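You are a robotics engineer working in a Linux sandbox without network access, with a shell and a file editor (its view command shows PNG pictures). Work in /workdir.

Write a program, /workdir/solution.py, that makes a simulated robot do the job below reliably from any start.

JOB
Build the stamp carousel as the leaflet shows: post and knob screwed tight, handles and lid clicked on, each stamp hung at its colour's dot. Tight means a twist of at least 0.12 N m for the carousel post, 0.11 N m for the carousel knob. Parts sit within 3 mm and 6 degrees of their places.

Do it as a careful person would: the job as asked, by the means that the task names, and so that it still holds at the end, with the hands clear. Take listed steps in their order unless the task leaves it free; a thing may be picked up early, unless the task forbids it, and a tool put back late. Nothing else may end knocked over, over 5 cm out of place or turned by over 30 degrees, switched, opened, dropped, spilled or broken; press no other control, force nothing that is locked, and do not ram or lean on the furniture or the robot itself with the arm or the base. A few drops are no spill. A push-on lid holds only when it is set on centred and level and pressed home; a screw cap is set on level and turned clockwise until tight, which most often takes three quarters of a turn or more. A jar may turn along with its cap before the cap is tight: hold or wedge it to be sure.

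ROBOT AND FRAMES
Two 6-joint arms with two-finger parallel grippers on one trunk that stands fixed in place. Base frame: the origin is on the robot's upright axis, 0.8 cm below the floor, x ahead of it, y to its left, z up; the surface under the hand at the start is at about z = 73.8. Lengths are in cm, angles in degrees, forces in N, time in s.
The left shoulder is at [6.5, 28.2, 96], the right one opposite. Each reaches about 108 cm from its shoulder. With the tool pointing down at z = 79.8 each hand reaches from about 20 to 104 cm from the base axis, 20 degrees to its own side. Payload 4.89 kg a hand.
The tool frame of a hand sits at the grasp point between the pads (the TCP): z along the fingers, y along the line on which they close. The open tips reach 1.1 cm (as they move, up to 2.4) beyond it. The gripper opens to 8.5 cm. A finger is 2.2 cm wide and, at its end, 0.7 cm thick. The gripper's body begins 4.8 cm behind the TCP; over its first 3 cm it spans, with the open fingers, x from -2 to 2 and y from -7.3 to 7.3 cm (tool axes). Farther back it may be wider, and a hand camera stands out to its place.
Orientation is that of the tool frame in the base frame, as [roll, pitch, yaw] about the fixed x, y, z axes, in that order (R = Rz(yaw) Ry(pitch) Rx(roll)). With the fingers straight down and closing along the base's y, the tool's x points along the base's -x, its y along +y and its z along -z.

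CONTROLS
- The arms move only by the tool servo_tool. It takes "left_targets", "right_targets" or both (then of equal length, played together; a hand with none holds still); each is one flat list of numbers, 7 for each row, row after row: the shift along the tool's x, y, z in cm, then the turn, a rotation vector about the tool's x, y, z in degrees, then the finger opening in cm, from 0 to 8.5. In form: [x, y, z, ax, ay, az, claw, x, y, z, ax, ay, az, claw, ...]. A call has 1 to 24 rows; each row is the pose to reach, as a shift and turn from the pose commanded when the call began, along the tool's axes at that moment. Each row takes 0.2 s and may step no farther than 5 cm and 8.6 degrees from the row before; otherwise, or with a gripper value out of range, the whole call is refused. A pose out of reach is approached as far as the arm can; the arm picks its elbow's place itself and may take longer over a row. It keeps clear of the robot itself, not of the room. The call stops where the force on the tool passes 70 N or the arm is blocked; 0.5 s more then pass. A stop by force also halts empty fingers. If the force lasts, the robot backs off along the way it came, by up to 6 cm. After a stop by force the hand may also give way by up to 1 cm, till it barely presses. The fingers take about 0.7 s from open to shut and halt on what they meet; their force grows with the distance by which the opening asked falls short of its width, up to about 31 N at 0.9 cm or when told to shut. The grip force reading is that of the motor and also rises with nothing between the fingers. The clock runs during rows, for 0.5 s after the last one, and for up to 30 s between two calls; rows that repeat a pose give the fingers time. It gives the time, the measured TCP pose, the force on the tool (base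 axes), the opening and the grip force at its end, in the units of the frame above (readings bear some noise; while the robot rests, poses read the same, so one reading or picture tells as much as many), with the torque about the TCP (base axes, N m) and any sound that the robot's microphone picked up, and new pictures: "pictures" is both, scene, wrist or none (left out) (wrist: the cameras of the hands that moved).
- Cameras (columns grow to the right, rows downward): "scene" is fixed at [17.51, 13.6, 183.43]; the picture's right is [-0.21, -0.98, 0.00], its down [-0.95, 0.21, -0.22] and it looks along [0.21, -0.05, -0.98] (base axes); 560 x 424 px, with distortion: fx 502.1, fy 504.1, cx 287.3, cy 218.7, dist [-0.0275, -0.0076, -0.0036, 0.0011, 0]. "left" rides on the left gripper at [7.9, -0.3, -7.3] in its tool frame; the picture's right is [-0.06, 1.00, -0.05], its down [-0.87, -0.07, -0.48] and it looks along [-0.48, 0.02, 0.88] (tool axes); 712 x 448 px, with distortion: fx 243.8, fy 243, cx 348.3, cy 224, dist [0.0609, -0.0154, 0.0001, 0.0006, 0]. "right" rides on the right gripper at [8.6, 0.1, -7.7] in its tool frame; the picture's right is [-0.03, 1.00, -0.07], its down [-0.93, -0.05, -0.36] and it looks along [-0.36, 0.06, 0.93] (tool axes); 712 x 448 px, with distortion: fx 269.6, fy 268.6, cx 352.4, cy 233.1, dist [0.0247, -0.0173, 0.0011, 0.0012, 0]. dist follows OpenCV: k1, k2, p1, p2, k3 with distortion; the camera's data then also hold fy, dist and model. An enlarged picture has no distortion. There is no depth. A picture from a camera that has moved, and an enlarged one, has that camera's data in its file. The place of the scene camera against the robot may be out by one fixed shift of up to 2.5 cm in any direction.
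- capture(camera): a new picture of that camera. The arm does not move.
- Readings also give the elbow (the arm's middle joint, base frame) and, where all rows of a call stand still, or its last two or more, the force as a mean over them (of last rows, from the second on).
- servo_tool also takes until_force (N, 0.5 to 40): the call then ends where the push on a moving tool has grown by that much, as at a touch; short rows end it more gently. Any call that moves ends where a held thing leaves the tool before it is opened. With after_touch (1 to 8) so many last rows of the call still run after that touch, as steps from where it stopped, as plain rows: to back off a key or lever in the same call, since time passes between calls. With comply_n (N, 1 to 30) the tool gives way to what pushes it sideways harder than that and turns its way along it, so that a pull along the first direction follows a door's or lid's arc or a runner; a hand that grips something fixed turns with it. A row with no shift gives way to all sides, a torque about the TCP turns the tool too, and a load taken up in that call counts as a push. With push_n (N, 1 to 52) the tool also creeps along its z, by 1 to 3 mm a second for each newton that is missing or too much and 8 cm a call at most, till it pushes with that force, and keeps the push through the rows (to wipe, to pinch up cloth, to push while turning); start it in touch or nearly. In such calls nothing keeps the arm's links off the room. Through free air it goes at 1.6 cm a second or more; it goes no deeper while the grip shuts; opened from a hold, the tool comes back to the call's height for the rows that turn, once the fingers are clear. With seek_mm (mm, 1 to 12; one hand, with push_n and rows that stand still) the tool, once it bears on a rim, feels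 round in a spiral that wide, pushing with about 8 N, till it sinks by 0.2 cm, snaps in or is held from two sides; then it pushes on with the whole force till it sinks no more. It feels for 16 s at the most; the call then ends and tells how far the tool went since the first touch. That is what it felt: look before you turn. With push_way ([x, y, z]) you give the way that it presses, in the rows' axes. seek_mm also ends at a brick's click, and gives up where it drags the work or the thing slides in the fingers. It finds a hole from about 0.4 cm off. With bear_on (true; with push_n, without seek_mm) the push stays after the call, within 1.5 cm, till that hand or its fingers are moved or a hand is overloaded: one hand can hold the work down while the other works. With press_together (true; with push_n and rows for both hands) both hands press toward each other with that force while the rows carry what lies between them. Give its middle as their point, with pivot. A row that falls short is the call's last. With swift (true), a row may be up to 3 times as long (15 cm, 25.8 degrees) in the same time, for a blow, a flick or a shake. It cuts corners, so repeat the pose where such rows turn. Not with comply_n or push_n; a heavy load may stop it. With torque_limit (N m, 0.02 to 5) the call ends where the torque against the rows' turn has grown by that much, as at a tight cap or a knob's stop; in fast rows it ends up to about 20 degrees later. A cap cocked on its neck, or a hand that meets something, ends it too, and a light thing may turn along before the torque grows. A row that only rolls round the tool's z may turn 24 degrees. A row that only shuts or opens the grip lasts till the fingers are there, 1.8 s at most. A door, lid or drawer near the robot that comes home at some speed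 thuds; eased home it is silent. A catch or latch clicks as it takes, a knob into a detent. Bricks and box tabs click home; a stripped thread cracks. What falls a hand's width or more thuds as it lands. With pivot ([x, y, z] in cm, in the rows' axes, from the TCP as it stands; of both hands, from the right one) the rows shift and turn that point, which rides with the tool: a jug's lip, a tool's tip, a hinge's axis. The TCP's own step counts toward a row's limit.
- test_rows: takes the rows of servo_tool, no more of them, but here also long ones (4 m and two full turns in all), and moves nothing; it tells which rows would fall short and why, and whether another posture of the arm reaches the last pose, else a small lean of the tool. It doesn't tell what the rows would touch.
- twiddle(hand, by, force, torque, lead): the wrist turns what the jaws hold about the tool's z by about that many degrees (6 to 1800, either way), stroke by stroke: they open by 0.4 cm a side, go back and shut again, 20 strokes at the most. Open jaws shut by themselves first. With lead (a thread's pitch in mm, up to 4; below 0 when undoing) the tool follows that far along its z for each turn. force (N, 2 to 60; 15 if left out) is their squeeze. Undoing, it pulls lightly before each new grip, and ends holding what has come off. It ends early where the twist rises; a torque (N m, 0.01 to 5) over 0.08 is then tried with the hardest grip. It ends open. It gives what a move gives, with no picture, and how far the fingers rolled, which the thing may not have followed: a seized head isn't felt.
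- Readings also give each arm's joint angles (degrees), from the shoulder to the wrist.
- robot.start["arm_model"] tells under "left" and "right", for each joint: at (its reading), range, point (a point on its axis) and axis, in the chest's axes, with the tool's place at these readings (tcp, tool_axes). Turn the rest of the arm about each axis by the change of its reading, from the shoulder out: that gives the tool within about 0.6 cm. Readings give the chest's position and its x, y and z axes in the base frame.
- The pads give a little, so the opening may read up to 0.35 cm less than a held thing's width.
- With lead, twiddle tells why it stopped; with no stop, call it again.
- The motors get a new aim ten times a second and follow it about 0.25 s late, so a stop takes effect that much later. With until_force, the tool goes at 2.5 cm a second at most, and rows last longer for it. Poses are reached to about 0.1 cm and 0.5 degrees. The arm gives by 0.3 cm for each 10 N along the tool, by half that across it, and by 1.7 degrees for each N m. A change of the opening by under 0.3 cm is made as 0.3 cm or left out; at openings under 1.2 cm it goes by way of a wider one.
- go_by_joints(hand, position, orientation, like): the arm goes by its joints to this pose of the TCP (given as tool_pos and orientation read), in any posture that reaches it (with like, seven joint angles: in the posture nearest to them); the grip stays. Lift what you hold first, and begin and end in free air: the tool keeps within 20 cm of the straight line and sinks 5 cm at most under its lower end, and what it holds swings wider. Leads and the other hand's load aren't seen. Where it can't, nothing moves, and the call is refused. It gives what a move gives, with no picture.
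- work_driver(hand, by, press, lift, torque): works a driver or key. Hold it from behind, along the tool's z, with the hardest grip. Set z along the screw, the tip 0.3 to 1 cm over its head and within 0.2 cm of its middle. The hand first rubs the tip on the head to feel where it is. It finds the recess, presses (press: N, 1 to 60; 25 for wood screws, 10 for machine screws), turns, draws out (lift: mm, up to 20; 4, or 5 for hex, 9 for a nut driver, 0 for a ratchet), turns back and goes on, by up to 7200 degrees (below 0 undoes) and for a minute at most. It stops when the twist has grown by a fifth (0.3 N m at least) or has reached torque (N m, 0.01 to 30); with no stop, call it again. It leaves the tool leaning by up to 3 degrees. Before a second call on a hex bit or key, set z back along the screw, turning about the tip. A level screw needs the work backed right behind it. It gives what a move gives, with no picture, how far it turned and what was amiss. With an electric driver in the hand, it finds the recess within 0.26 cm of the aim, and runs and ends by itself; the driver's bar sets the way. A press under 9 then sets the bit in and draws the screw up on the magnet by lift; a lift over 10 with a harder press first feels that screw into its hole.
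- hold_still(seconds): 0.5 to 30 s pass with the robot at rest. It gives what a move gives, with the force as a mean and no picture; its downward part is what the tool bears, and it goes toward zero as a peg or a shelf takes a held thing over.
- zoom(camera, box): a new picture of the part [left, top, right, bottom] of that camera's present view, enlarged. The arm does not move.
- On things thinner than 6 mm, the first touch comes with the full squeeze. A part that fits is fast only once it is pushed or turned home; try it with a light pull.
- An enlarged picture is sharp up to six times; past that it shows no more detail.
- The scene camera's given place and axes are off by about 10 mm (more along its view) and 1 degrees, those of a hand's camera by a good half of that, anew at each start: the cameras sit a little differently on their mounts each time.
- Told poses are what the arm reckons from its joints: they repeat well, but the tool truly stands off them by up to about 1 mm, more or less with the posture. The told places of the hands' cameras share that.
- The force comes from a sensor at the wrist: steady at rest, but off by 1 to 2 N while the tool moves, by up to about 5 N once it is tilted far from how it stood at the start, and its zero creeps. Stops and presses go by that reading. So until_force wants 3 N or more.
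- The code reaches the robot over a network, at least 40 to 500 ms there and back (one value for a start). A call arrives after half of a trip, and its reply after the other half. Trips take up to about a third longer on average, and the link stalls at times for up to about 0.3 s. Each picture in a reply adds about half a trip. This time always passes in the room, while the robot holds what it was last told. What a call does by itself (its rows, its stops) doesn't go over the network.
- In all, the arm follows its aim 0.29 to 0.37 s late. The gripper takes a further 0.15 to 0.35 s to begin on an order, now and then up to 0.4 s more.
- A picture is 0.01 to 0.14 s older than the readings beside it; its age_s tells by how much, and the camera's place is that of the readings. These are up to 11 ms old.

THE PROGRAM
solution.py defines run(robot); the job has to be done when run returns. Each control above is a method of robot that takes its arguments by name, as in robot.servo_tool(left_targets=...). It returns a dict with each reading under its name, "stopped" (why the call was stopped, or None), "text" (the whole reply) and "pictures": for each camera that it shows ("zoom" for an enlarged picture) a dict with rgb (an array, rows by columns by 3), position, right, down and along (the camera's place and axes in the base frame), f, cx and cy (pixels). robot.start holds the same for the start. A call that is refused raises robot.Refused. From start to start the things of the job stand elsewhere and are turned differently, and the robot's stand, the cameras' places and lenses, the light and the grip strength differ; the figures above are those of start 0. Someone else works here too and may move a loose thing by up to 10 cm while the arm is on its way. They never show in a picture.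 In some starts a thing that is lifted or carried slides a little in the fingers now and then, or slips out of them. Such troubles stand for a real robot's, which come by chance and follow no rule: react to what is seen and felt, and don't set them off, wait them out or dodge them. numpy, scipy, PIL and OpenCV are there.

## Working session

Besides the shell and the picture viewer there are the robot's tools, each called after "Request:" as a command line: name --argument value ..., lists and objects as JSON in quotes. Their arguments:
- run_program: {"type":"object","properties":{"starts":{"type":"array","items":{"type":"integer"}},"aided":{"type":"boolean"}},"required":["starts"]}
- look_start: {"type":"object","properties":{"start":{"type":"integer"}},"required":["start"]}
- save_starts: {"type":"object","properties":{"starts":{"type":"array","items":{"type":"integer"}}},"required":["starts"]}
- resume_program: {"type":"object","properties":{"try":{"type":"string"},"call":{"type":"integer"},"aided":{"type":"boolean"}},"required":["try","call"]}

Start 0 reads:
time: 0.0
left_tool_pos: [72.59, 30.84, 99.49]
left_orientation: [180.0, 0.0, 180.0]
left_ft_force: [0.0, 0.0, 0.0]
left_moment: [0.0, 0.0, 0.0]
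left_grip_width: 8.52
left_finger_force: 0.0
left_joint angles: [-1.9, 25.7, 0.0, 79.9, 105.6, 90.0, -1.9]
left_elbow: [24.51, 41.91, 134.3]
right_tool_pos: [52.1, -20.74, 108.43]
right_orientation: [-180.0, -0.1, 180.0]
right_ft_force: [0.0, 0.0, 0.0]
right_moment: [0.0, 0.0, 0.0]
right_grip_width: 8.52
right_finger_force: 0.1
right_joint angles: [9.5, 0.3, 0.0, 98.2, 98.5, 90.0, 9.4]
right_elbow: [6.09, -41.3, 138.52]
chest position: [0.01, 0.01, 96.0]
chest axes: [[1.0, 0.0, 0.0], [0.0, 1.0, 0.0], [0.0, 0.0, 1.0]]
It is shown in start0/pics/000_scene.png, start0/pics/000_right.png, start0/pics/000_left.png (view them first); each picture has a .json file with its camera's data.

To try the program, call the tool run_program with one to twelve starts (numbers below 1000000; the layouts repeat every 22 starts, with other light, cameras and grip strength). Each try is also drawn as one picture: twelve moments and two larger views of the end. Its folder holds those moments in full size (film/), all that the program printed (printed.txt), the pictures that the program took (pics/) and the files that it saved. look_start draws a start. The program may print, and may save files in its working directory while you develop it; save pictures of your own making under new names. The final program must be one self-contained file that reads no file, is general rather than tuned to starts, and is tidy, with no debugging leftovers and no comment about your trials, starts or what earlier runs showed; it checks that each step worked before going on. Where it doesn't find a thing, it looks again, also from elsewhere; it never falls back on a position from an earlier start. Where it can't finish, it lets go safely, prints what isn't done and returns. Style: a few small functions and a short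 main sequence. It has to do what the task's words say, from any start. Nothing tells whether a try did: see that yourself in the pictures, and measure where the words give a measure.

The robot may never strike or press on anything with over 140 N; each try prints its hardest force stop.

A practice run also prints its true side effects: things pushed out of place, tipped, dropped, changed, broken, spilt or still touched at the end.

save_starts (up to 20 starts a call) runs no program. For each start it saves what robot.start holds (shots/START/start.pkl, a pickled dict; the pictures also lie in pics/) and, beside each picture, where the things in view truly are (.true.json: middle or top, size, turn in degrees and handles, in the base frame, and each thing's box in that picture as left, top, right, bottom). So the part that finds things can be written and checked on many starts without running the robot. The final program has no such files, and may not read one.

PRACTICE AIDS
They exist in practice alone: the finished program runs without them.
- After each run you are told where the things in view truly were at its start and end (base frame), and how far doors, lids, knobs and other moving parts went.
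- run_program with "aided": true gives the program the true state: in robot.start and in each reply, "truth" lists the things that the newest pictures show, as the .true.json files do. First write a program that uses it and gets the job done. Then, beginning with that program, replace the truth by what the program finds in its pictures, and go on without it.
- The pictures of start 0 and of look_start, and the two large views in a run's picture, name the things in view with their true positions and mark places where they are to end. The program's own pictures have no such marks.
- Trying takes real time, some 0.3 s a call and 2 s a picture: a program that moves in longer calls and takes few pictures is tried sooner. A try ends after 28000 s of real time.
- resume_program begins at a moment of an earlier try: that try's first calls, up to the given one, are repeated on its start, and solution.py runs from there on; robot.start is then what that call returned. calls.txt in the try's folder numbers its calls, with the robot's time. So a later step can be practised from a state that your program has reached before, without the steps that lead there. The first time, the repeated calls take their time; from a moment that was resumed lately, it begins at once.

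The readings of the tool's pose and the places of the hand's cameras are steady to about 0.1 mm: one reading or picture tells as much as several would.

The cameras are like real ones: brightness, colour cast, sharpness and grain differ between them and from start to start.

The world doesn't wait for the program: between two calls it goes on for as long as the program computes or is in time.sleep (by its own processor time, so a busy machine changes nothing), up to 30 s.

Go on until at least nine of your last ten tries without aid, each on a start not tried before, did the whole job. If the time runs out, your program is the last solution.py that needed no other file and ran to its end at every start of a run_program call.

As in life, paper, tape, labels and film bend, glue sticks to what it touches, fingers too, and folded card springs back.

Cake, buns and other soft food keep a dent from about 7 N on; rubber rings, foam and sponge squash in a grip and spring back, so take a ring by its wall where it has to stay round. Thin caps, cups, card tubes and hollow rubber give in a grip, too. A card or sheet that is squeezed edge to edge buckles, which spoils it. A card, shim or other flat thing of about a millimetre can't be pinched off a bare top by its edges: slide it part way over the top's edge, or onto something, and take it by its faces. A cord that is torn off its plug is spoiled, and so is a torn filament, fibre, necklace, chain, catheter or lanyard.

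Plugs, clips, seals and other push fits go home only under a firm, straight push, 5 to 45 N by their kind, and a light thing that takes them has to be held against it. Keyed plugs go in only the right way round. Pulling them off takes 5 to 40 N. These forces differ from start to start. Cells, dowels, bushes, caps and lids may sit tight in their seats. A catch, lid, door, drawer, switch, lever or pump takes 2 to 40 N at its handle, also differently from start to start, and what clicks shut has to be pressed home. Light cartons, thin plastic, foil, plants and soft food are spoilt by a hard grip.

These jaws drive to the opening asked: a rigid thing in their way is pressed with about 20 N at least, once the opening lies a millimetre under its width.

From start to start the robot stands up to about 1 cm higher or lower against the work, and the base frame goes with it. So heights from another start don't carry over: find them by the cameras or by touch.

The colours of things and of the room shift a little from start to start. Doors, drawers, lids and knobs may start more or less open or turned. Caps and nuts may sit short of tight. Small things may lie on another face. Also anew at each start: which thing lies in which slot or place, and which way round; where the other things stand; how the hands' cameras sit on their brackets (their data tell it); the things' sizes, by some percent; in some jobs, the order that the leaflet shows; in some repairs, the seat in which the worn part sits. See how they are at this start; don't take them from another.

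```bash
cd /workdir && ls -laR . | head -50 && cat start0/pics/*.json && nproc && python3 -V
```

```text
.:
total 16
drwxr-xr-x  4 agent agent 4096 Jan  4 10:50 .
drwxr-xr-x 22 root  root  4096 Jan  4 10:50 ..
drwxr-xr-x  2 agent agent 4096 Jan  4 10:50 pics
drwxr-xr-x  3 agent agent 4096 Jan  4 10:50 start0

./pics:
total 8
drwxr-xr-x 2 agent agent 4096 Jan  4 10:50 .
drwxr-xr-x 4 agent agent 4096 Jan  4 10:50 ..

./start0:
total 12
drwxr-xr-x 3 agent agent 4096 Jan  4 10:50 .
drwxr-xr-x 4 agent agent 4096 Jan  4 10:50 ..
drwxr-xr-x 2 agent agent 4096 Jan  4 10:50 pics

./start0/pics:
total 1184
drwxr-xr-x 2 agent agent   4096 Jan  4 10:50 .
drwxr-xr-x 3 agent agent   4096 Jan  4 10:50 ..
-rw-r--r-- 1 agent agent    272 Jan  1  1970 000_left.json
-rw-r--r-- 1 agent agent 388371 Jan  1  1970 000_left.png
-rw-r--r-- 1 agent agent    274 Jan  1  1970 000_right.json
-rw-r--r-- 1 agent agent 478644 Jan  1  1970 000_right.png
-rw-r--r-- 1 agent agent    276 Jan  1  1970 000_scene.json
-rw-r--r-- 1 agent agent 319903 Jan  1  1970 000_scene.png
{"position": [64.67, 30.54, 106.8], "right": [0.0571, 0.9971, 0.0512], "down": [0.874, -0.0748, 0.4803], "along": [0.4827, 0.0173, -0.8756], "f": 243.8, "cx": 348.3, "cy": 224.0, "fy": 243.0, "dist": [0.0609, -0.0154, 0.0001, 0.0006, 0], "model": "radial", "age_s": 0.032}{"position": [43.54, -20.77, 116.25], "right": [0.0272, 0.9971, 0.071], "down": [0.9324, -0.0509, 0.3578], "along": [0.3603, 0.0566, -0.9311], "f": 269.6, "cx": 352.4, "cy": 233.1, "fy": 268.6, "dist": [0.0247, -0.0173, 0.0011, 0.0012, 0], "model": "radial", "age_s": 0.054}{"position": [17.51, 13.6, 183.43], "right": [-0.2107, -0.9775, 0.0], "down": [-0.9545, 0.2058, -0.2156], "along": [0.2108, -0.0454, -0.9765], "f": 502.1, "cx": 287.3, "cy": 218.7, "fy": 504.1, "dist":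 [-0.0275, -0.0076, -0.0036, 0.0011, 0], "model": "radial", "age_s": 0.065}2
Python 3.13.15
```

View /workdir/start0/pics/000_scene.png

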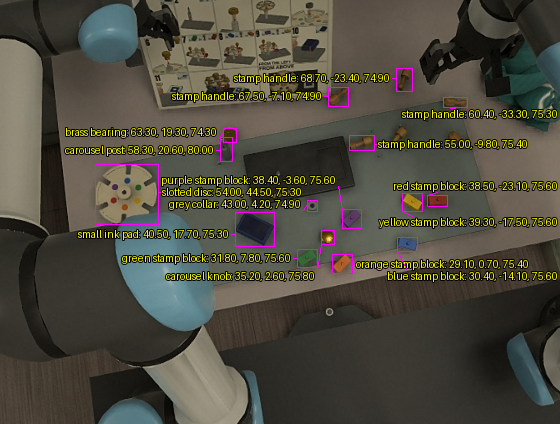

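View /workdir/start0/pics/000_right.png

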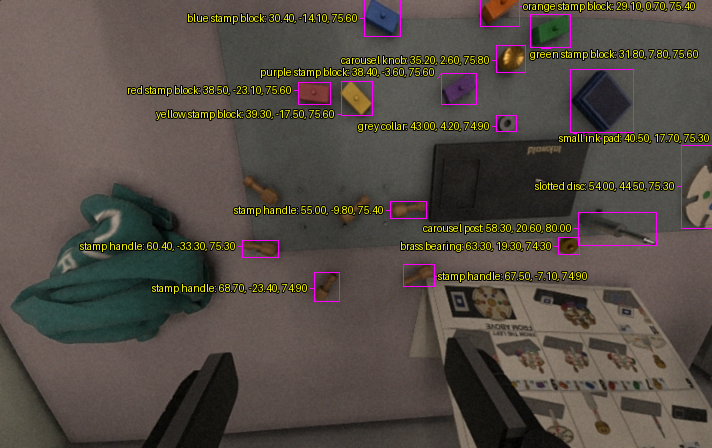

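View /workdir/start0/pics/000_left.png

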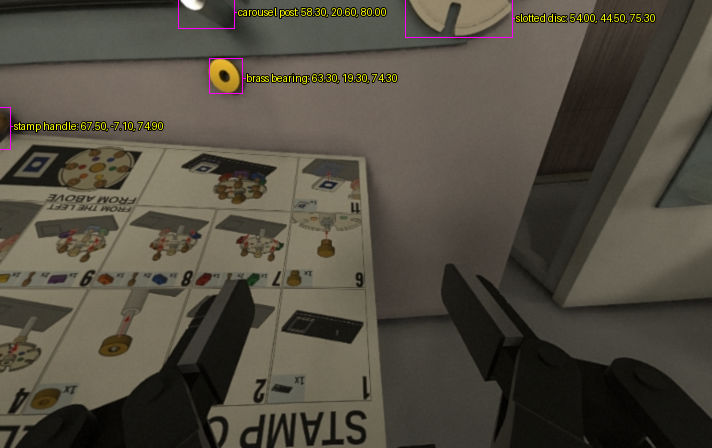

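Request:
save_starts --starts '[0,1,2,3,4,5,6,7,8,9,10,11,12,13,14,15,16,17,18,19]'

```text
shots/0: start.pkl, pics/000_scene.true.json, pics/000_right.true.json, pics/000_left.true.json
shots/1: start.pkl, pics/000_scene.true.json, pics/000_right.true.json, pics/000_left.true.json
shots/2: start.pkl, pics/000_scene.true.json, pics/000_right.true.json, pics/000_left.true.json
shots/3: start.pkl, pics/000_scene.true.json, pics/000_right.true.json, pics/000_left.true.json
shots/4: start.pkl, pics/000_scene.true.json, pics/000_right.true.json, pics/000_left.true.json
shots/5: start.pkl, pics/000_scene.true.json, pics/000_right.true.json, pics/000_left.true.json
shots/6: start.pkl, pics/000_scene.true.json, pics/000_right.true.json, pics/000_left.true.json
shots/7: start.pkl, pics/000_scene.true.json, pics/000_right.true.json, pics/000_left.true.json
shots/8: start.pkl, pics/000_scene.true.json, pics/000_right.true.json, pics/000_left.true.json
shots/9: start.pkl, pics/000_scene.true.json, pics/000_right.true.json, pics/000_left.true.json
shots/10: start.pkl, pics/000_scene.true.json, pics/000_right.true.json, pics/000_left.true.json
shots/11: start.pkl, pics/000_scene.true.json, pics/000_right.true.json, pics/000_left.true.json
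shots/12: start.pkl, pics/000_scene.true.json, pics/000_right.true.json, pics/000_left.true.json
shots/13: start.pkl, pics/000_scene.true.json, pics/000_right.true.json, pics/000_left.true.json
shots/14: start.pkl, pics/000_scene.true.json, pics/000_right.true.json, pics/000_left.true.json
shots/15: start.pkl, pics/000_scene.true.json, pics/000_right.true.json, pics/000_left.true.json
shots/16: start.pkl, pics/000_scene.true.json, pics/000_right.true.json, pics/000_left.true.json
shots/17: start.pkl, pics/000_scene.true.json, pics/000_right.true.json, pics/000_left.true.json
shots/18: start.pkl, pics/000_scene.true.json, pics/000_right.true.json, pics/000_left.true.json
shots/19: start.pkl, pics/000_scene.true.json, pics/000_right.true.json, pics/000_left.true.json
```

Request:
look_start --start 1

```text
time: 0.0
left_tool_pos: [71.37, 28.79, 100.41]
left_orientation: [180.0, 0.0, 180.0]
left_ft_force: [0.0, 0.0, 0.0]
left_moment: [0.0, 0.0, 0.0]
left_grip_width: 8.52
left_finger_force: 0.1
left_joint angles: [-0.2, 24.2, 0.0, 80.8, 105.0, 90.0, -0.2]
left_elbow: [23.49, 41.29, 134.78]
right_tool_pos: [67.6, -22.46, 100.39]
right_orientation: [-180.0, -0.1, 179.9]
right_ft_force: [0.0, 0.0, 0.0]
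right_moment: [0.0, 0.0, 0.0]
right_grip_width: 8.52
right_finger_force: 0.1
right_joint angles: [5.6, 21.6, 0.0, 84.6, 106.1, 90.0, 5.7]
right_elbow: [21.51, -39.82, 135.49]
chest position: [0.0, 0.01, 96.0]
chest axes: [[1.0, -0.0004, 0.0], [0.0004, 1.0, 0.0], [0.0, 0.0, 1.0]]
pictures: runs/002_start1/pics/000_scene.png, runs/002_start1/pics/000_right.png, runs/002_start1/pics/000_left.png
```

```bash
cd /workdir && ls shots/0 shots/0/pics; cat shots/0/pics/000_scene.true.json; echo; cat shots/0/pics/000_right.true.json; echo; python3 -c "
import pickle
s=pickle.load(open('shots/0/start.pkl','rb'))
for k,v in s.items():
    if k=='pictures':
        for c,p in v.items(): print(c,{a:(b if a!='rgb' else b.shape) for a,b in p.items()})
    else: print(k,':',v)
"; pip list 2>/dev/null; free -g
```

```text
shots/0:
pics
start.pkl

shots/0/pics:
000_left.json
000_left.png
000_left.true.json
000_right.json
000_right.png
000_right.true.json
000_scene.json
000_scene.png
000_scene.true.json
{"time_s": 0.0, "things": [{"name": "brass bearing", "centre": [63.3, 19.3, 74.3], "size": [3.0, 2.8, 0.9], "yaw": -81.0, "tilt": 0, "foot_top_z": [73.9, 74.8], "box": [223, 128, 236, 142]}, {"name": "slotted disc", "centre": [54.0, 44.5, 75.3], "size": [13.9, 14.0, 1.9], "yaw": 107.0, "tilt": 0, "foot_top_z": [74.4, 76.3], "box": [95, 164, 158, 224]}, {"name": "grey collar", "centre": [43.0, 4.2, 74.9], "size": [2.2, 2.1, 0.9], "yaw": 52.0, "tilt": 0, "foot_top_z": [74.4, 75.3], "box": [307, 200, 317, 211]}, {"name": "red stamp block", "centre": [38.5, -23.1, 75.6], "size": [3.9, 2.0, 2.3], "yaw": -99.0, "tilt": 0, "foot_top_z": [74.4, 76.8], "box": [427, 195, 447, 206]}, {"name": "orange stamp block", "centre": [29.1, 0.7, 75.4], "size": [3.9, 2.0, 2.3], "yaw": 123.0, "tilt": 13, "foot_top_z":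 [73.8, 77.0], "box": [332, 254, 352, 273]}, {"name": "yellow stamp block", "centre": [39.3, -17.5, 75.6], "size": [3.9, 2.0, 2.3], "yaw": 45.0, "tilt": 0, "foot_top_z": [74.4, 76.8], "box": [402, 193, 422, 211]}, {"name": "green stamp block", "centre": [31.8, 7.8, 75.6], "size": [3.9, 2.0, 2.3], "yaw": 110.0, "tilt": 0, "foot_top_z": [74.4, 76.8], "box": [297, 249, 317, 267]}, {"name": "blue stamp block", "centre": [30.4, -14.1, 75.6], "size": [3.9, 2.0, 2.3], "yaw": -116.0, "tilt": 0, "foot_top_z": [74.4, 76.8], "box": [397, 237, 417, 251]}, {"name": "purple stamp block", "centre": [38.4, -3.6, 75.6], "size": [3.9, 2.0, 2.3], "yaw": 120.0, "tilt": 0, "foot_top_z": [74.4, 76.8], "box": [342, 209, 361, 228]}, {"name": "small ink pad", "centre": [40.5, 17.7, 75.3], "size": [4.8, 7.2, 1.8], "yaw": -38.0, "tilt": 0, "foot_top_z": [74.4, 76.2], "box": [235, 212, 274, 246]}, {"name": "carousel post", "centre": [58.3, 20.6, 80.0], "size": [2.0, 2.0, 11.1], "yaw": 154.0, "tilt": 0, "foot_top_z": [74.4, 85.5], "box": [220, 137, 232, 161]}, {"name": "carousel knob", "centre": [35.2, 2.6, 75.8], "size": [2.8, 2.8, 2.7], "yaw": -39.0, "tilt": 0, "foot_top_z": [74.4, 77.1], "box": [321, 230, 334, 244]}, {"name": "stamp handle", "centre": [67.5, -7.1, 74.9], "size": [2.2, 2.2, 5.3], "yaw": -132.0, "tilt": 84, "foot_top_z": [73.1, 76.6], "box": [328, 87, 348, 106]}, {"name": "stamp handle", "centre": [68.7, -23.4, 74.9], "size": [2.2, 2.2, 5.3], "yaw": 61.0, "tilt": 85, "foot_top_z": [73.1, 76.6], "box": [396, 68, 412, 91]}, {"name": "stamp handle", "centre": [60.4, -33.3, 75.3], "size": [2.2, 2.2, 5.3], "yaw": -98.0, "tilt": 76, "foot_top_z": [73.5, 77.0], "box": [443, 97, 467, 107]}, {"name": "stamp handle", "centre": [55.0, -9.8, 75.4], "size": [2.2, 2.2, 5.3], "yaw": 14.0, "tilt":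 85, "foot_top_z": [73.6, 77.2], "box": [349, 135, 374, 150]}]}
{"time_s": 0.0, "things": [{"name": "brass bearing", "centre": [63.3, 19.3, 74.3], "size": [3.0, 2.8, 0.9], "yaw": -81.0, "tilt": 0, "foot_top_z": [73.9, 74.8], "box": [558, 237, 579, 254]}, {"name": "slotted disc", "centre": [54.0, 44.5, 75.3], "size": [13.9, 14.0, 1.9], "yaw": 107.0, "tilt": 0, "foot_top_z": [74.4, 76.3], "box": [681, 145, 747, 228]}, {"name": "grey collar", "centre": [43.0, 4.2, 74.9], "size": [2.2, 2.1, 0.9], "yaw": 52.0, "tilt": 0, "foot_top_z": [74.4, 75.3], "box": [496, 115, 516, 131]}, {"name": "red stamp block", "centre": [38.5, -23.1, 75.6], "size": [3.9, 2.0, 2.3], "yaw": -99.0, "tilt": 0, "foot_top_z": [74.4, 76.8], "box": [298, 82, 330, 104]}, {"name": "orange stamp block", "centre": [29.1, 0.7, 75.4], "size": [3.9, 2.0, 2.3], "yaw": 123.0, "tilt": 13, "foot_top_z": [73.8, 77.0], "box": [480, -14, 519, 26]}, {"name": "yellow stamp block", "centre": [39.3, -17.5, 75.6], "size": [3.9, 2.0, 2.3], "yaw": 45.0, "tilt": 0, "foot_top_z": [74.4, 76.8], "box": [341, 81, 372, 115]}, {"name": "green stamp block", "centre": [31.8, 7.8, 75.6], "size": [3.9, 2.0, 2.3], "yaw": 110.0, "tilt": 0, "foot_top_z": [74.4, 76.8], "box": [530, 14, 570, 47]}, {"name": "blue stamp block", "centre": [30.4, -14.1, 75.6], "size": [3.9, 2.0, 2.3], "yaw": -116.0, "tilt": 0, "foot_top_z": [74.4, 76.8], "box": [364, -1, 400, 36]}, {"name": "purple stamp block", "centre": [38.4, -3.6, 75.6], "size": [3.9, 2.0, 2.3], "yaw": 120.0, "tilt": 0, "foot_top_z": [74.4, 76.8], "box": [441, 73, 476, 104]}, {"name": "small ink pad", "centre": [40.5, 17.7, 75.3], "size": [4.8, 7.2, 1.8], "yaw": -38.0, "tilt": 0, "foot_top_z": [74.4, 76.2], "box": [570, 69, 633, 132]}, {"name": "carousel post", "centre": [58.3, 20.6, 80.0],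 "size": [2.0, 2.0, 11.1], "yaw": 154.0, "tilt": 0, "foot_top_z": [74.4, 85.5], "box": [578, 212, 656, 245]}, {"name": "carousel knob", "centre": [35.2, 2.6, 75.8], "size": [2.8, 2.8, 2.7], "yaw": -39.0, "tilt": 0, "foot_top_z": [74.4, 77.1], "box": [496, 45, 525, 72]}, {"name": "stamp handle", "centre": [67.5, -7.1, 74.9], "size": [2.2, 2.2, 5.3], "yaw": -132.0, "tilt": 84, "foot_top_z": [73.1, 76.6], "box": [403, 264, 434, 286]}, {"name": "stamp handle", "centre": [68.7, -23.4, 74.9], "size": [2.2, 2.2, 5.3], "yaw": 61.0, "tilt": 85, "foot_top_z": [73.1, 76.6], "box": [314, 272, 339, 301]}, {"name": "stamp handle", "centre": [60.4, -33.3, 75.3], "size": [2.2, 2.2, 5.3], "yaw": -98.0, "tilt": 76, "foot_top_z": [73.5, 77.0], "box": [242, 240, 278, 257]}, {"name": "stamp handle", "centre": [55.0, -9.8, 75.4], "size": [2.2, 2.2, 5.3], "yaw": 14.0, "tilt": 85, "foot_top_z": [73.6, 77.2], "box": [390, 201, 426, 218]}]}
stopped : None
text : time: 0.0
left_tool_pos: [72.59, 30.84, 99.49]
left_orientation: [180.0, 0.0, 180.0]
left_ft_force: [0.0, 0.0, 0.0]
left_moment: [0.0, 0.0, 0.0]
left_grip_width: 8.52
left_finger_force: 0.0
left_joint angles: [-1.9, 25.7, 0.0, 79.9, 105.6, 90.0, -1.9]
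left_elbow: [24.51, 41.91, 134.3]
right_tool_pos: [52.1, -20.74, 108.43]
right_orientation: [-180.0, -0.1, 180.0]
right_ft_force: [0.0, 0.0, 0.0]
right_moment: [0.0, 0.0, 0.0]
right_grip_width: 8.52
right_finger_force: 0.1
right_joint angles: [9.5, 0.3, 0.0, 98.2, 98.5, 90.0, 9.4]
right_elbow: [6.09, -41.3, 138.52]
chest position: [0.01, 0.01, 96.0]
chest axes: [[1.0, 0.0, 0.0], [0.0, 1.0, 0.0], [0.0, 0.0, 1.0]]
time : 0.0
left_tool_pos : [72.59, 30.84, 99.49]
left_orientation : [180.0, 0.0, 180.0]
left_ft_force : [0.0, 0.0, 0.0]
left_moment : [0.0, 0.0, 0.0]
left_grip_width : 8.52
left_finger_force : 0.0
left_joint angles : [-1.9, 25.7, 0.0, 79.9, 105.6, 90.0, -1.9]
left_elbow : [24.51, 41.91, 134.3]
right_tool_pos : [52.1, -20.74, 108.43]
right_orientation : [-180.0, -0.1, 180.0]
right_ft_force : [0.0, 0.0, 0.0]
right_moment : [0.0, 0.0, 0.0]
right_grip_width : 8.52
right_finger_force : 0.1
right_joint angles : [9.5, 0.3, 0.0, 98.2, 98.5, 90.0, 9.4]
right_elbow : [6.09, -41.3, 138.52]
chest position : [0.01, 0.01, 96.0]
chest axes : [[1.0, 0.0, 0.0], [0.0, 1.0, 0.0], [0.0, 0.0, 1.0]]
scene {'position': array([ 17.51,  13.6 , 183.43]), 'right': array([-0.2107, -0.9775,  0.    ]), 'down': array([-0.9545,  0.2058, -0.2156]), 'along': array([ 0.2108, -0.0454, -0.9765]), 'f': 502.1, 'cx': 287.3, 'cy': 218.7, 'fy': 504.1, 'dist': array([-0.0275, -0.0076, -0.0036,  0.0011,  0.    ]), 'model': 'radial', 'age_s': 0.065, 'rgb': (424, 560, 3)}
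right {'position': array([ 43.54, -20.77, 116.25]), 'right': array([0.0272, 0.9971, 0.071 ]), 'down': array([ 0.9324, -0.0509,  0.3578]), 'along': array([ 0.3603,  0.0566, -0.9311]), 'f': 269.6, 'cx': 352.4, 'cy': 233.1, 'fy': 268.6, 'dist': array([ 0.0247, -0.0173,  0.0011,  0.0012,  0.    ]), 'model': 'radial', 'age_s': 0.054, 'rgb': (448, 712, 3)}
left {'position': array([ 64.67,  30.54, 106.8 ]), 'right': array([0.0571, 0.9971, 0.0512]), 'down': array([ 0.874 , -0.0748,  0.4803]), 'along': array([ 0.4827,  0.0173, -0.8756]), 'f': 243.8, 'cx': 348.3, 'cy': 224.0, 'fy': 243.0, 'dist': array([ 0.0609, -0.0154,  0.0001,  0.0006,  0.    ]), 'model': 'radial', 'age_s': 0.032, 'rgb': (448, 712, 3)}
arm_model : {'left': {'at': [-1.92, 25.74, 0.0, 79.9, 105.61, 90.0, -1.93], 'range': [[-170.0, 170.0], [-95.0, 112.0], [0.0, 0.0], [2.0, 164.0], [-66.0, 273.0], [-170.0, 170.0], [-175.0, 175.0]], 'point': [[6.0, 42.0, 0.0], [6.46, 28.21, 0.0], [6.46, 28.21, 0.0], [24.47, 41.92, 38.28], [62.2, 43.18, 27.72], [62.62, 30.49, 27.72], [72.61, 30.83, 17.72]], 'axis': [[0.0, 0.0, -1.0], [-0.0335, 0.9994, 0.0], [0.0, 0.0, 0.0], [-0.0335, 0.9994, 0.0], [0.0335, -0.9994, 0.0], [0.9994, 0.0335, -0.0003], [0.0003, 0.0, 1.0]], 'slides': [False, False, False, False, False, False, False], 'tcp': [72.61, 30.83, 3.51], 'tool_axes': [[-1.0, 0.0002, 0.0003], [0.0002, 1.0, 0.0], [-0.0003, 0.0, -1.0]]}, 'right': {'at': [9.46, 0.34, 0.0, 98.23, 98.48, 90.02, 9.42], 'range': [[-170.0, 170.0], [-95.0, 112.0], [0.0, 0.0], [2.0, 164.0], [-66.0, 273.0], [-170.0, 170.0], [-175.0, 175.0]], 'point': [[6.0, -42.0, 0.0], [3.73, -28.39, 0.0], [3.73, -28.39, 0.0], [6.14, -41.27, 42.5], [44.37, -34.89, 36.66], [42.28, -22.37, 36.66], [52.13, -20.73, 26.64]], 'axis': [[0.0, 0.0, 1.0], [-0.1644, 0.9864, 0.0], [0.0,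 0.0, 0.0], [-0.1644, 0.9864, 0.0], [0.1644, -0.9864, 0.0], [-0.9864, -0.1644, 0.0016], [-0.0015, -0.0006, -1.0]], 'slides': [False, False, False, False, False, False, False], 'tcp': [52.11, -20.74, 12.44], 'tool_axes': [[-1.0, -0.0008, 0.0015], [-0.0008, 1.0, -0.0006], [-0.0015, -0.0006, -1.0]]}}
               total        used        free      shared  buff/cache   available
Mem:               3           0           3           0           0           3
Swap:              0           0           0
```

View /workdir/runs/002_start1/pics/000_scene.png

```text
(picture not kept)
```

```bash
cd /workdir && mkdir -p tmp && python3 -c "
from PIL import Image
for k,(a,b) in enumerate([(0,9),(9,18)]):
    M=Image.new('RGB',(560*3,424*3))
    for i in range(a,b):
        im=Image.open(f'shots/{i}/pics/000_scene.png'); print(i,im.size, Image.open(f'shots/{i}/pics/000_left.png').size)
        M.paste(im,(((i-a)%3)*560,((i-a)//3)*424))
    M.save(f'tmp/m{k}.png')
"; python3 -c "import cv2,scipy,numpy;print(cv2.__version__,scipy.__version__,numpy.__version__)"; python3 -c "import torch" ; python3 -c "import sklearn"; python3 -c "import matplotlib"; python3 -c "import numba"; which gcc g++ cc clang
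```

```text
0 (560, 424) (712, 448)
1 (560, 424) (712, 448)
2 (560, 424) (712, 448)
3 (560, 424) (712, 448)
4 (560, 424) (712, 448)
5 (560, 424) (712, 448)
6 (560, 424) (712, 448)
7 (560, 424) (712, 448)
8 (560, 424) (712, 448)
9 (560, 424) (712, 448)
10 (560, 424) (712, 448)
11 (560, 424) (712, 448)
12 (560, 424) (712, 448)
13 (560, 424) (712, 448)
14 (560, 424) (712, 448)
15 (560, 424) (712, 448)
16 (560, 424) (712, 448)
17 (560, 424) (712, 448)
4.12.0 1.16.1 2.3.5Traceback (most recent call last):
  File "<string>", line 1, in <module>
    import torch
ModuleNotFoundError: No module named 'torch'
Traceback (most recent call last):
  File "<string>", line 1, in <module>
    import sklearn
ModuleNotFoundError: No module named 'sklearn'
Traceback (most recent call last):
  File "<string>", line 1, in <module>
    import matplotlib
ModuleNotFoundError: No module named 'matplotlib'
Traceback (most recent call last):
  File "<string>", line 1, in <module>
    import numba
ModuleNotFoundError: No module named 'numba'
which: no gcc in (/usr/local/sbin:/usr/local/bin:/usr/sbin:/usr/bin:/sbin:/bin)
which: no g++ in (/usr/local/sbin:/usr/local/bin:/usr/sbin:/usr/bin:/sbin:/bin)
which: no cc in (/usr/local/sbin:/usr/local/bin:/usr/sbin:/usr/bin:/sbin:/bin)
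which: no clang in (/usr/local/sbin:/usr/local/bin:/usr/sbin:/usr/bin:/sbin:/bin)
```

View /workdir/tmp/m0.png

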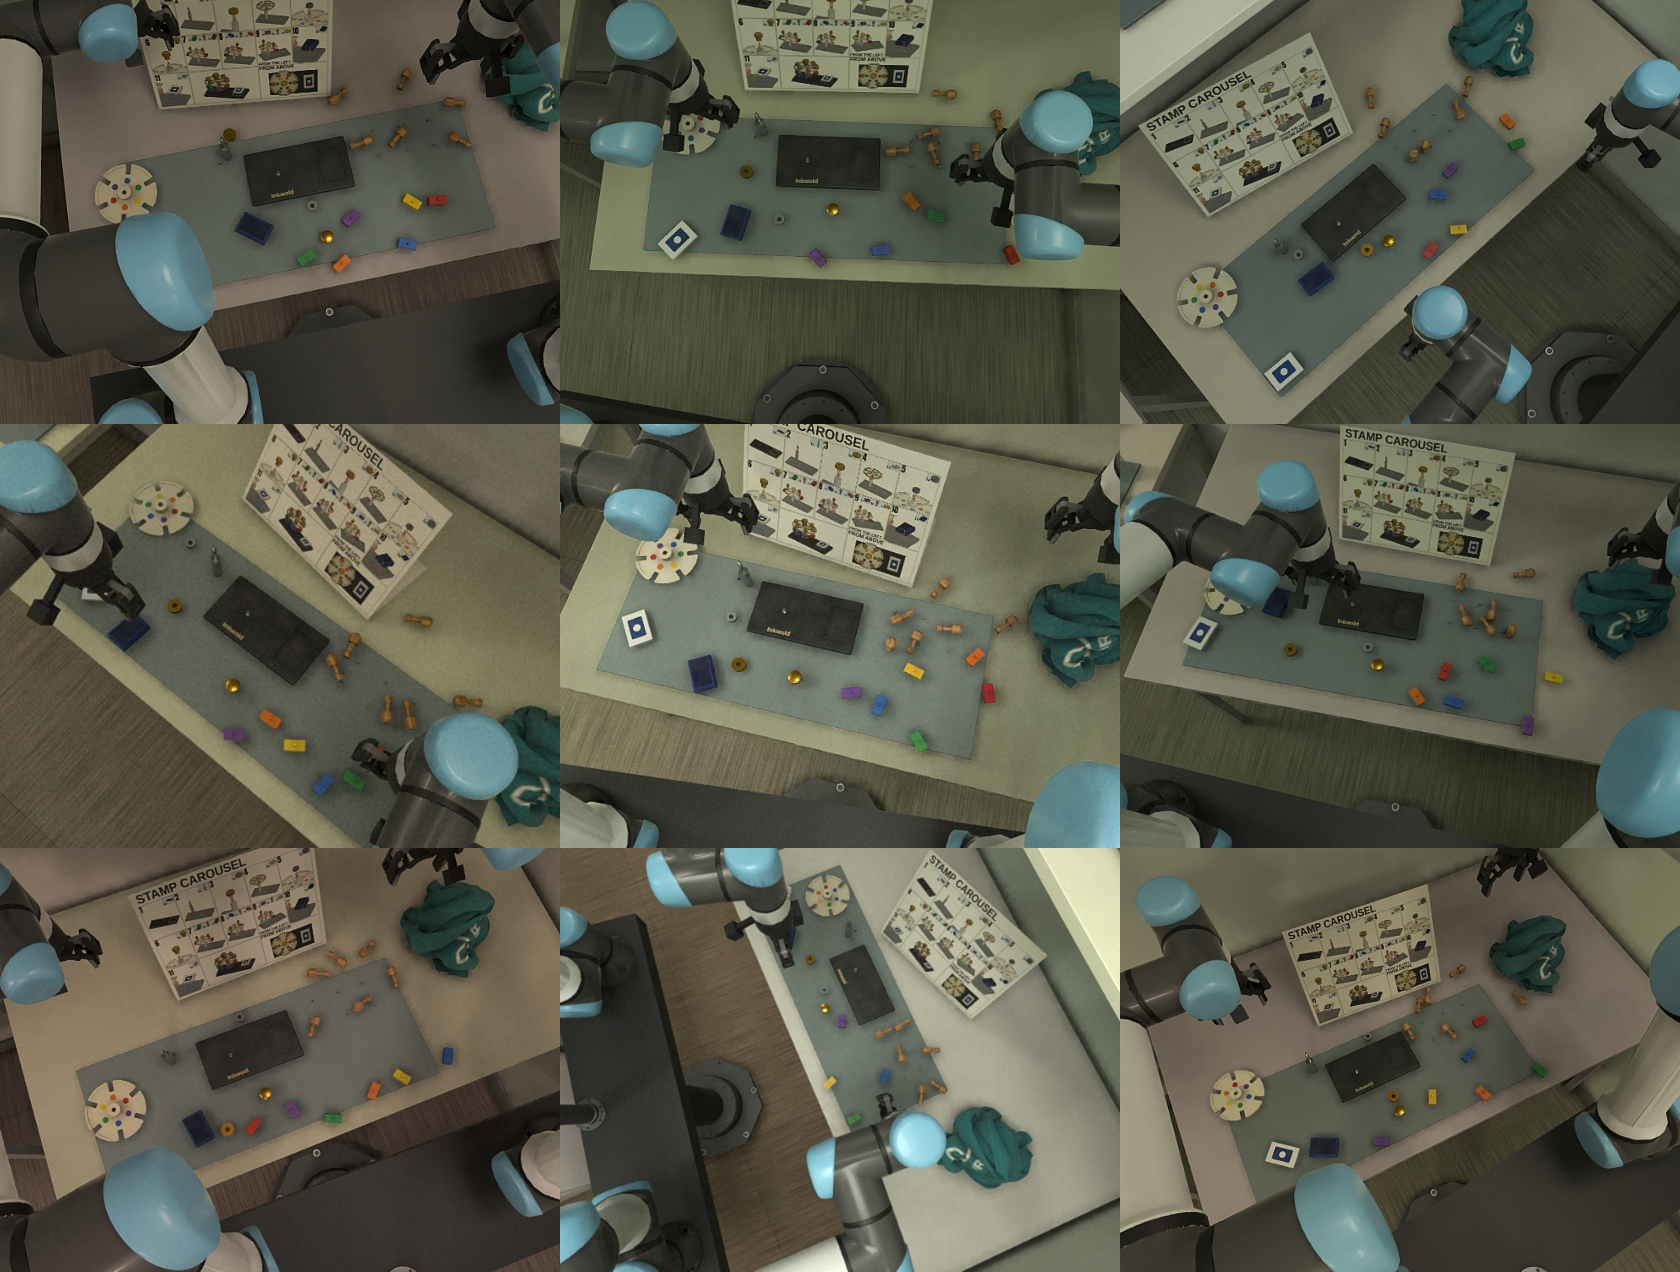

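View /workdir/tmp/m1.png

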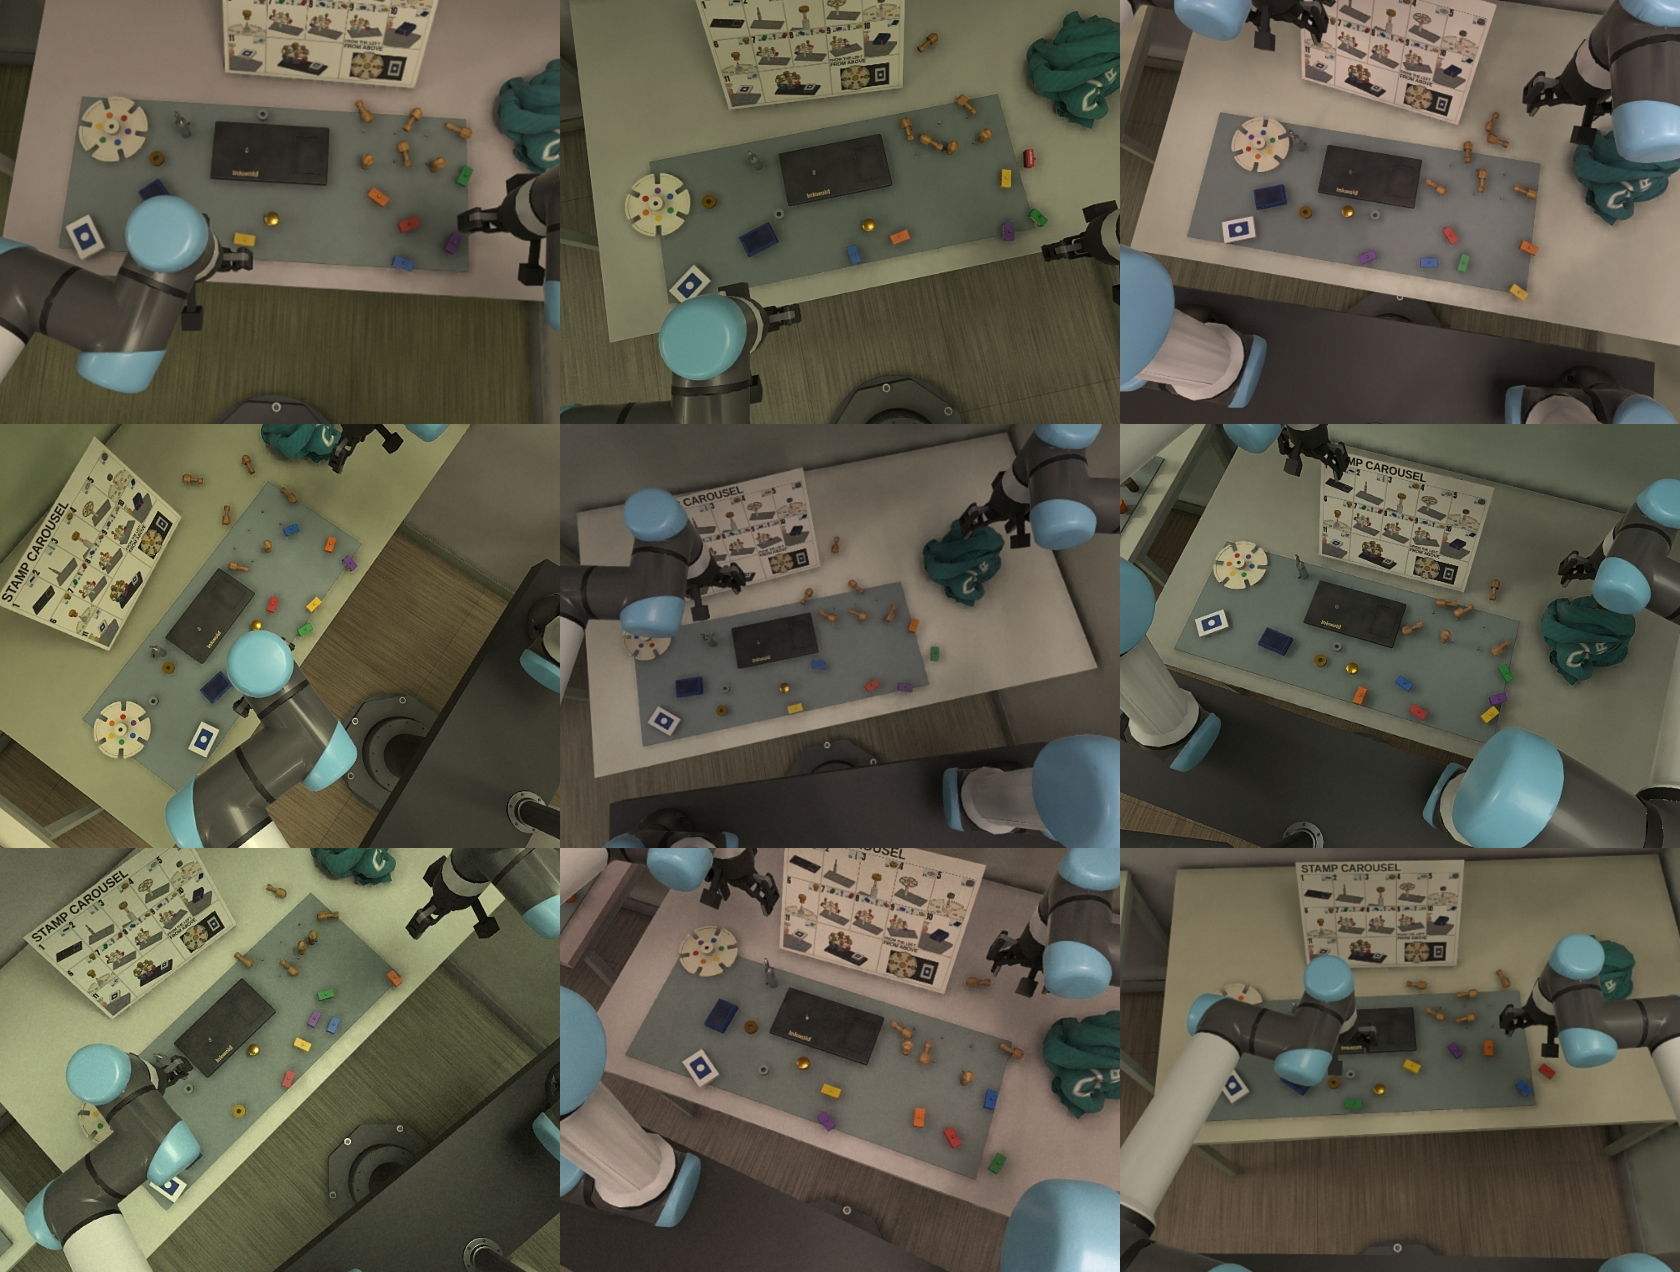

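```bash
cd /workdir && cat > tmp/lst.py <<'E'
import json,sys,pickle
for i in map(int,sys.argv[1:]):
    T={}
    for c in ('scene','left','right'):
        for t in json.load(open(f'shots/{i}/pics/000_{c}.true.json'))['things']:
            T[(t['name'],tuple(t['centre']))]=t
    s=pickle.load(open(f'shots/{i}/start.pkl','rb'))
    print('==',i,s['pictures']['scene']['position'],s['pictures']['scene']['f'],s['pictures']['left']['f'],s['pictures']['right']['f'])
    print(' | '.join(f"{k[0].replace('stamp ','').replace('carousel ','').replace(' block','')} {k[1][0]:.0f},{k[1][1]:.0f},{k[1][2]:.1f}"+(f" t{t['tilt']}" if t.get('tilt') else '') for k,t in sorted(T.items())))
E
python3 tmp/lst.py 0 1 2 3 4 5 6 7 8 9 10 11 12 13 14 15 16 17 18 19
cat > solution.py <<'E'
import numpy as np
from PIL import Image
def run(robot):
    for i,b in enumerate([(215,0,305,68),(270,0,360,68),(310,10,400,78),(215,45,305,113),(270,50,360,118),(310,55,400,123),(215,80,305,148),(290,85,380,153),(195,140,315,230),(320,130,420,220)]):
        r=robot.zoom(camera='scene',box=list(b))
        print(r['text'])
        print({k:(v if k!='rgb' else v.shape) for k,v in r['pictures']['zoom'].items()})
    print(dir(robot))
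    print(robot.start.get('truth'))
E
```

```text
== 0 [ 17.51  13.6  183.43] 502.1 243.8 269.6
blue 30,-14,75.6 | brass bearing 63,19,74.3 | knob 35,3,75.8 | post 58,21,80.0 | green 32,8,75.6 | grey collar 43,4,74.9 | orange 29,1,75.4 t13 | purple 38,-4,75.6 | red 38,-23,75.6 | slotted disc 54,44,75.3 | small ink pad 40,18,75.3 | handle 55,-10,75.4 t85 | handle 60,-33,75.3 t76 | handle 68,-7,74.9 t84 | handle 69,-23,74.9 t85 | yellow 39,-18,75.6
== 1 [ 42.48   0.36 181.6 ] 486.4 259.6 207.9
blue 57,-8,74.1 | brass bearing 70,26,73.4 | knob 64,4,74.3 | post 80,24,78.6 | green 66,-19,74.1 | grey collar 60,16,73.4 | orange 69,-13,74.1 | purple 53,6,74.1 t16 | red 60,-37,73.9 t15 | slotted disc 79,41,73.9 | small ink pad 58,26,73.8 | handle 80,-8,74.0 t84 | handle 86,-15,74.0 t84 | handle 92,-31,73.6 t93 | handle 96,-18,73.4 t85 | yellow 69,-38,73.5
== 2 [ 51.18  41.77 213.93] 601.6 217.9 274.7
blue 74,2,74.3 | brass bearing 77,24,73.6 | knob 75,19,74.5 | post 92,37,78.8 | green 69,-21,74.1 t11 | grey collar 88,36,73.6 | orange 75,-24,73.8 | purple 76,-5,74.3 | red 66,14,74.3 | slotted disc 97,57,74.1 | small ink pad 81,37,74.0 | handle 85,-1,75.8 | handle 88,-25,73.6 t84 | handle 96,-2,73.8 t93 | handle 104,-6,73.6 t85 | yellow 65,5,74.3
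== 3 [ 49.59 -12.1  179.52] 542.1 209.6 262.1
blue 66,-16,74.4 | brass bearing 80,29,73.7 | knob 72,9,74.6 | post 92,26,78.8 | green 70,-20,74.4 | grey collar 94,35,73.6 | orange 71,-1,74.4 | purple 65,3,74.4 | red 77,-22,74.4 | slotted disc 98,46,74.1 | small ink pad 71,33,74.1 | handle 87,-6,74.2 t85 | handle 93,-6,74.2 t84 | handle 95,-31,73.6 t85 | handle 105,-15,73.6 t85 | yellow 69,-7,74.4
== 4 [ 15.77  -7.53 180.81] 508.0 249.3 217.2
blue 36,-10,75.2 | brass bearing 41,20,74.5 | knob 40,8,75.4 | post 60,22,79.6 | green 30,-19,75.2 | grey collar 51,24,74.5 | orange 50,-29,75.2 | purple 38,-4,75.2 | red 42,-32,75.0 t13 | slotted disc 64,42,75.0 | small ink pad 38,27,74.9 | handle 49,-11,76.7 | handle 56,-13,75.1 t84 | handle 58,-36,74.5 t84 | handle 65,-20,74.5 t85 | yellow 45,-16,75.2
== 5 [ 16.45  -7.47 179.65] 481.7 311.0 249.6
blue 43,-10,75.2 | brass bearing 47,29,74.5 | knob 48,8,75.4 | post 66,29,79.6 | green 54,-16,75.2 | grey collar 52,12,74.5 | orange 42,-2,75.2 | purple 41,-27,75.2 | red 50,-7,75.2 | slotted disc 59,48,75.0 | small ink pad 58,36,74.9 | handle 64,-9,75.1 t85 | handle 67,-15,75.1 t85 | handle 73,-6,74.9 t75 | handle 79,-21,74.5 t84 | yellow 54,-31,74.7
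== 6 [ 25.06  17.19 182.22] 460.5 234.6 206.2
blue 33,-32,73.3 | brass bearing 35,24,73.2 | knob 39,13,74.1 | post 55,31,78.4 | green 29,-0,73.7 t16 | grey collar 60,12,73.2 | orange 31,-12,73.9 | purple 34,8,73.9 | red 33,18,73.9 | slotted disc 48,47,73.6 | small ink pad 37,30,73.6 | handle 51,-4,73.7 t85 | handle 64,-10,73.2 t85 | handle 66,-24,73.2 t85 | handle 66,-16,73.2 t85 | yellow 32,-19,73.9
== 7 [ 60.85 -18.89 185.11] 370.0 262.9 221.2
blue 74,-13,75.6 | brass bearing 63,28,74.9 | knob 63,12,75.8 | post 77,33,80.0 | green 62,-23,75.6 | grey collar 64,18,74.9 | orange 70,-30,75.1 | purple 67,6,75.6 | red 80,-28,75.1 | slotted disc 74,47,75.4 | small ink pad 58,38,75.3 | handle 78,-0,75.5 t85 | handle 84,0,75.5 t85 | handle 89,-21,75.5 t85 | handle 90,-10,75.3 t75 | yellow 58,-11,75.6
== 8 [ 15.27  21.07 178.71] 407.6 235.8 237.9
blue 44,-21,74.6 | brass bearing 45,3,73.9 | knob 40,4,74.8 | post 63,18,79.1 | green 31,-36,74.6 | grey collar 64,-0,73.9 | orange 33,-18,74.6 | purple 36,12,74.6 | red 52,-30,74.6 | slotted disc 67,38,74.4 | small ink pad 42,25,74.3 | handle 59,-11,74.5 t84 | handle 66,-18,74.1 t94 | handle 67,-22,73.9 t85 | handle 70,-35,73.9 t84 | yellow 40,-6,74.6
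== 9 [ 46.32  -2.03 179.5 ] 522.7 209.9 265.4
blue 58,-27,74.0 | brass bearing 80,23,73.3 | knob 67,-1,74.2 | post 85,17,78.5 | green 76,-40,74.0 | grey collar 89,1,73.3 | orange 72,-22,74.0 | purple 62,-37,74.0 | red 66,-28,74.0 | slotted disc 86,32,73.8 | small ink pad 71,22,73.7 | handle 78,-20,75.5 | handle 86,-40,73.9 t85 | handle 88,-30,73.9 t85 | handle 90,-20,73.7 t75 | yellow 63,4,74.0
== 10 [ 50.6    7.08 181.07] 503.6 231.8 214.8
blue 61,3,73.8 | brass bearing 79,32,73.1 | knob 66,-1,74.0 | post 85,20,78.2 | green 61,-37,73.7 t14 | grey collar 73,17,73.1 | orange 63,-7,73.8 | purple 59,-30,73.8 | red 74,-39,73.1 t90 | slotted disc 80,43,73.6 | small ink pad 68,23,73.5 | handle 82,-19,73.7 t85 | handle 86,-14,73.7 t84 | handle 89,-28,73.7 t84 | handle 106,-24,73.1 t85 | yellow 70,-32,73.8
== 11 [ 21.69   0.83 177.27] 423.1 256.4 225.6
blue 30,-6,75.4 | brass bearing 38,24,74.7 | knob 39,14,75.6 | post 53,28,79.8 | green 31,-14,75.4 | grey collar 39,8,74.7 | orange 37,-29,75.4 | purple 29,8,75.4 | red 37,-10,75.4 | slotted disc 52,38,75.2 | small ink pad 40,33,75.1 | handle 48,-6,75.2 t85 | handle 58,-12,74.9 t93 | handle 62,-19,74.7 t85 | handle 67,-17,74.7 t84 | yellow 26,-27,75.4
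== 12 [ 50.6   11.44 183.53] 426.1 265.2 214.5
blue 74,-28,74.1 | brass bearing 79,21,73.4 | knob 67,-1,74.2 | post 83,19,78.4 | green 56,-7,73.9 t14 | grey collar 77,30,73.4 | orange 63,-30,74.1 | purple 56,-29,74.0 t16 | red 67,-8,74.1 | slotted disc 79,39,73.8 | small ink pad 66,18,73.8 | handle 80,-11,73.9 t85 | handle 91,-21,73.4 t84 | handle 95,-37,73.4 t85 | handle 105,-24,73.4 t85 | yellow 58,-14,74.1
== 13 [ 23.43   0.61 182.43] 384.1 265.8 227.6
blue 44,0,75.4 | brass bearing 36,28,74.7 | knob 39,10,75.5 | post 55,29,79.7 | green 44,-32,74.8 | grey collar 41,27,74.6 | orange 52,-28,75.4 | purple 35,-22,75.4 | red 37,-14,75.4 | slotted disc 59,48,75.1 | small ink pad 43,37,75.1 | handle 58,-4,75.2 t84 | handle 65,1,74.9 t93 | handle 66,-14,74.9 t93 | handle 80,-10,74.7 t84 | yellow 33,8,75.4
== 14 [  9.55 -13.81 180.22] 442.6 232.7 313.0
blue 32,-9,74.8 | brass bearing 31,13,74.1 | knob 31,4,75.0 | post 52,26,79.4 | green 43,-33,74.8 | grey collar 36,10,74.1 | orange 26,0,74.8 | purple 36,-32,74.8 | red 26,-15,74.8 | slotted disc 50,44,74.6 | small ink pad 32,26,74.5 | handle 47,-6,74.7 t84 | handle 56,-18,74.6 t84 | handle 56,-13,74.7 t84 | handle 64,-24,74.1 t84 | yellow 31,-31,74.8
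== 15 [ 41.5   14.02 184.05] 443.8 258.4 231.7
blue 53,-8,75.4 | brass bearing 51,23,74.7 | knob 60,12,75.6 | post 72,30,79.9 | green 61,-11,75.4 | grey collar 63,30,74.7 | orange 53,-27,75.4 | purple 58,-5,75.4 | red 50,9,75.4 | slotted disc 70,49,75.2 | small ink pad 51,40,75.1 | handle 72,-8,75.3 t84 | handle 77,-25,75.3 t84 | handle 81,-1,75.1 t76 | handle 90,-19,74.7 t85 | yellow 54,1,75.4
== 16 [ 14.23  -3.58 176.17] 481.7 222.9 248.3
blue 52,-20,74.9 | brass bearing 47,35,74.2 | knob 43,20,75.1 | post 59,36,79.4 | green 40,-26,74.3 | grey collar 38,28,74.2 | orange 42,-8,74.9 | purple 33,10,74.9 | red 41,-16,74.9 | slotted disc 61,55,74.7 | small ink pad 46,43,74.6 | handle 55,0,76.4 | handle 60,3,74.8 t85 | handle 65,-21,74.4 t93 | handle 79,-9,74.2 t85 | yellow 40,12,74.9
== 17 [ 12.99   3.68 210.34] 578.2 225.3 259.7
blue 56,-28,74.7 | brass bearing 56,19,74.0 | knob 54,7,74.9 | post 73,28,79.1 | green 51,14,74.7 | grey collar 59,14,74.0 | orange 66,-20,74.7 | purple 65,-12,74.7 | red 60,-35,74.2 | slotted disc 76,45,74.5 | small ink pad 57,28,74.4 | handle 75,-7,74.6 t85 | handle 81,-15,74.6 t85 | handle 84,-2,74.0 t85 | handle 86,-25,74.0 t84 | yellow 61,-1,74.7
== 18 [ 52.59 -15.53 176.84] 378.3 239.8 212.0
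blue 75,-7,75.6 | brass bearing 78,26,74.8 | knob 68,5,75.8 | post 87,27,80.2 | green 63,-1,75.6 | grey collar 73,24,74.8 | orange 65,-27,75.6 | purple 63,-10,75.6 | red 78,-30,75.6 | slotted disc 77,47,75.3 | small ink pad 61,31,75.3 | handle 85,-6,75.4 t85 | handle 90,-29,75.4 t85 | handle 94,-5,75.1 t93 | handle 106,-13,74.8 t85 | yellow 64,-18,75.6
== 19 [ 10.3   -2.38 175.4 ] 481.7 260.6 246.0
blue 36,-22,74.0 | brass bearing 40,7,73.3 | knob 36,12,74.2 | post 57,27,78.4 | green 52,-24,74.0 | grey collar 45,10,73.3 | orange 35,5,74.0 | purple 42,1,74.0 | red 48,-34,73.4 | slotted disc 50,51,73.8 | small ink pad 36,25,73.7 | handle 54,-10,75.5 | handle 59,-8,73.9 t84 | handle 65,-17,73.7 t76 | handle 66,-22,73.7 t75 | yellow 49,-18,74.0
```

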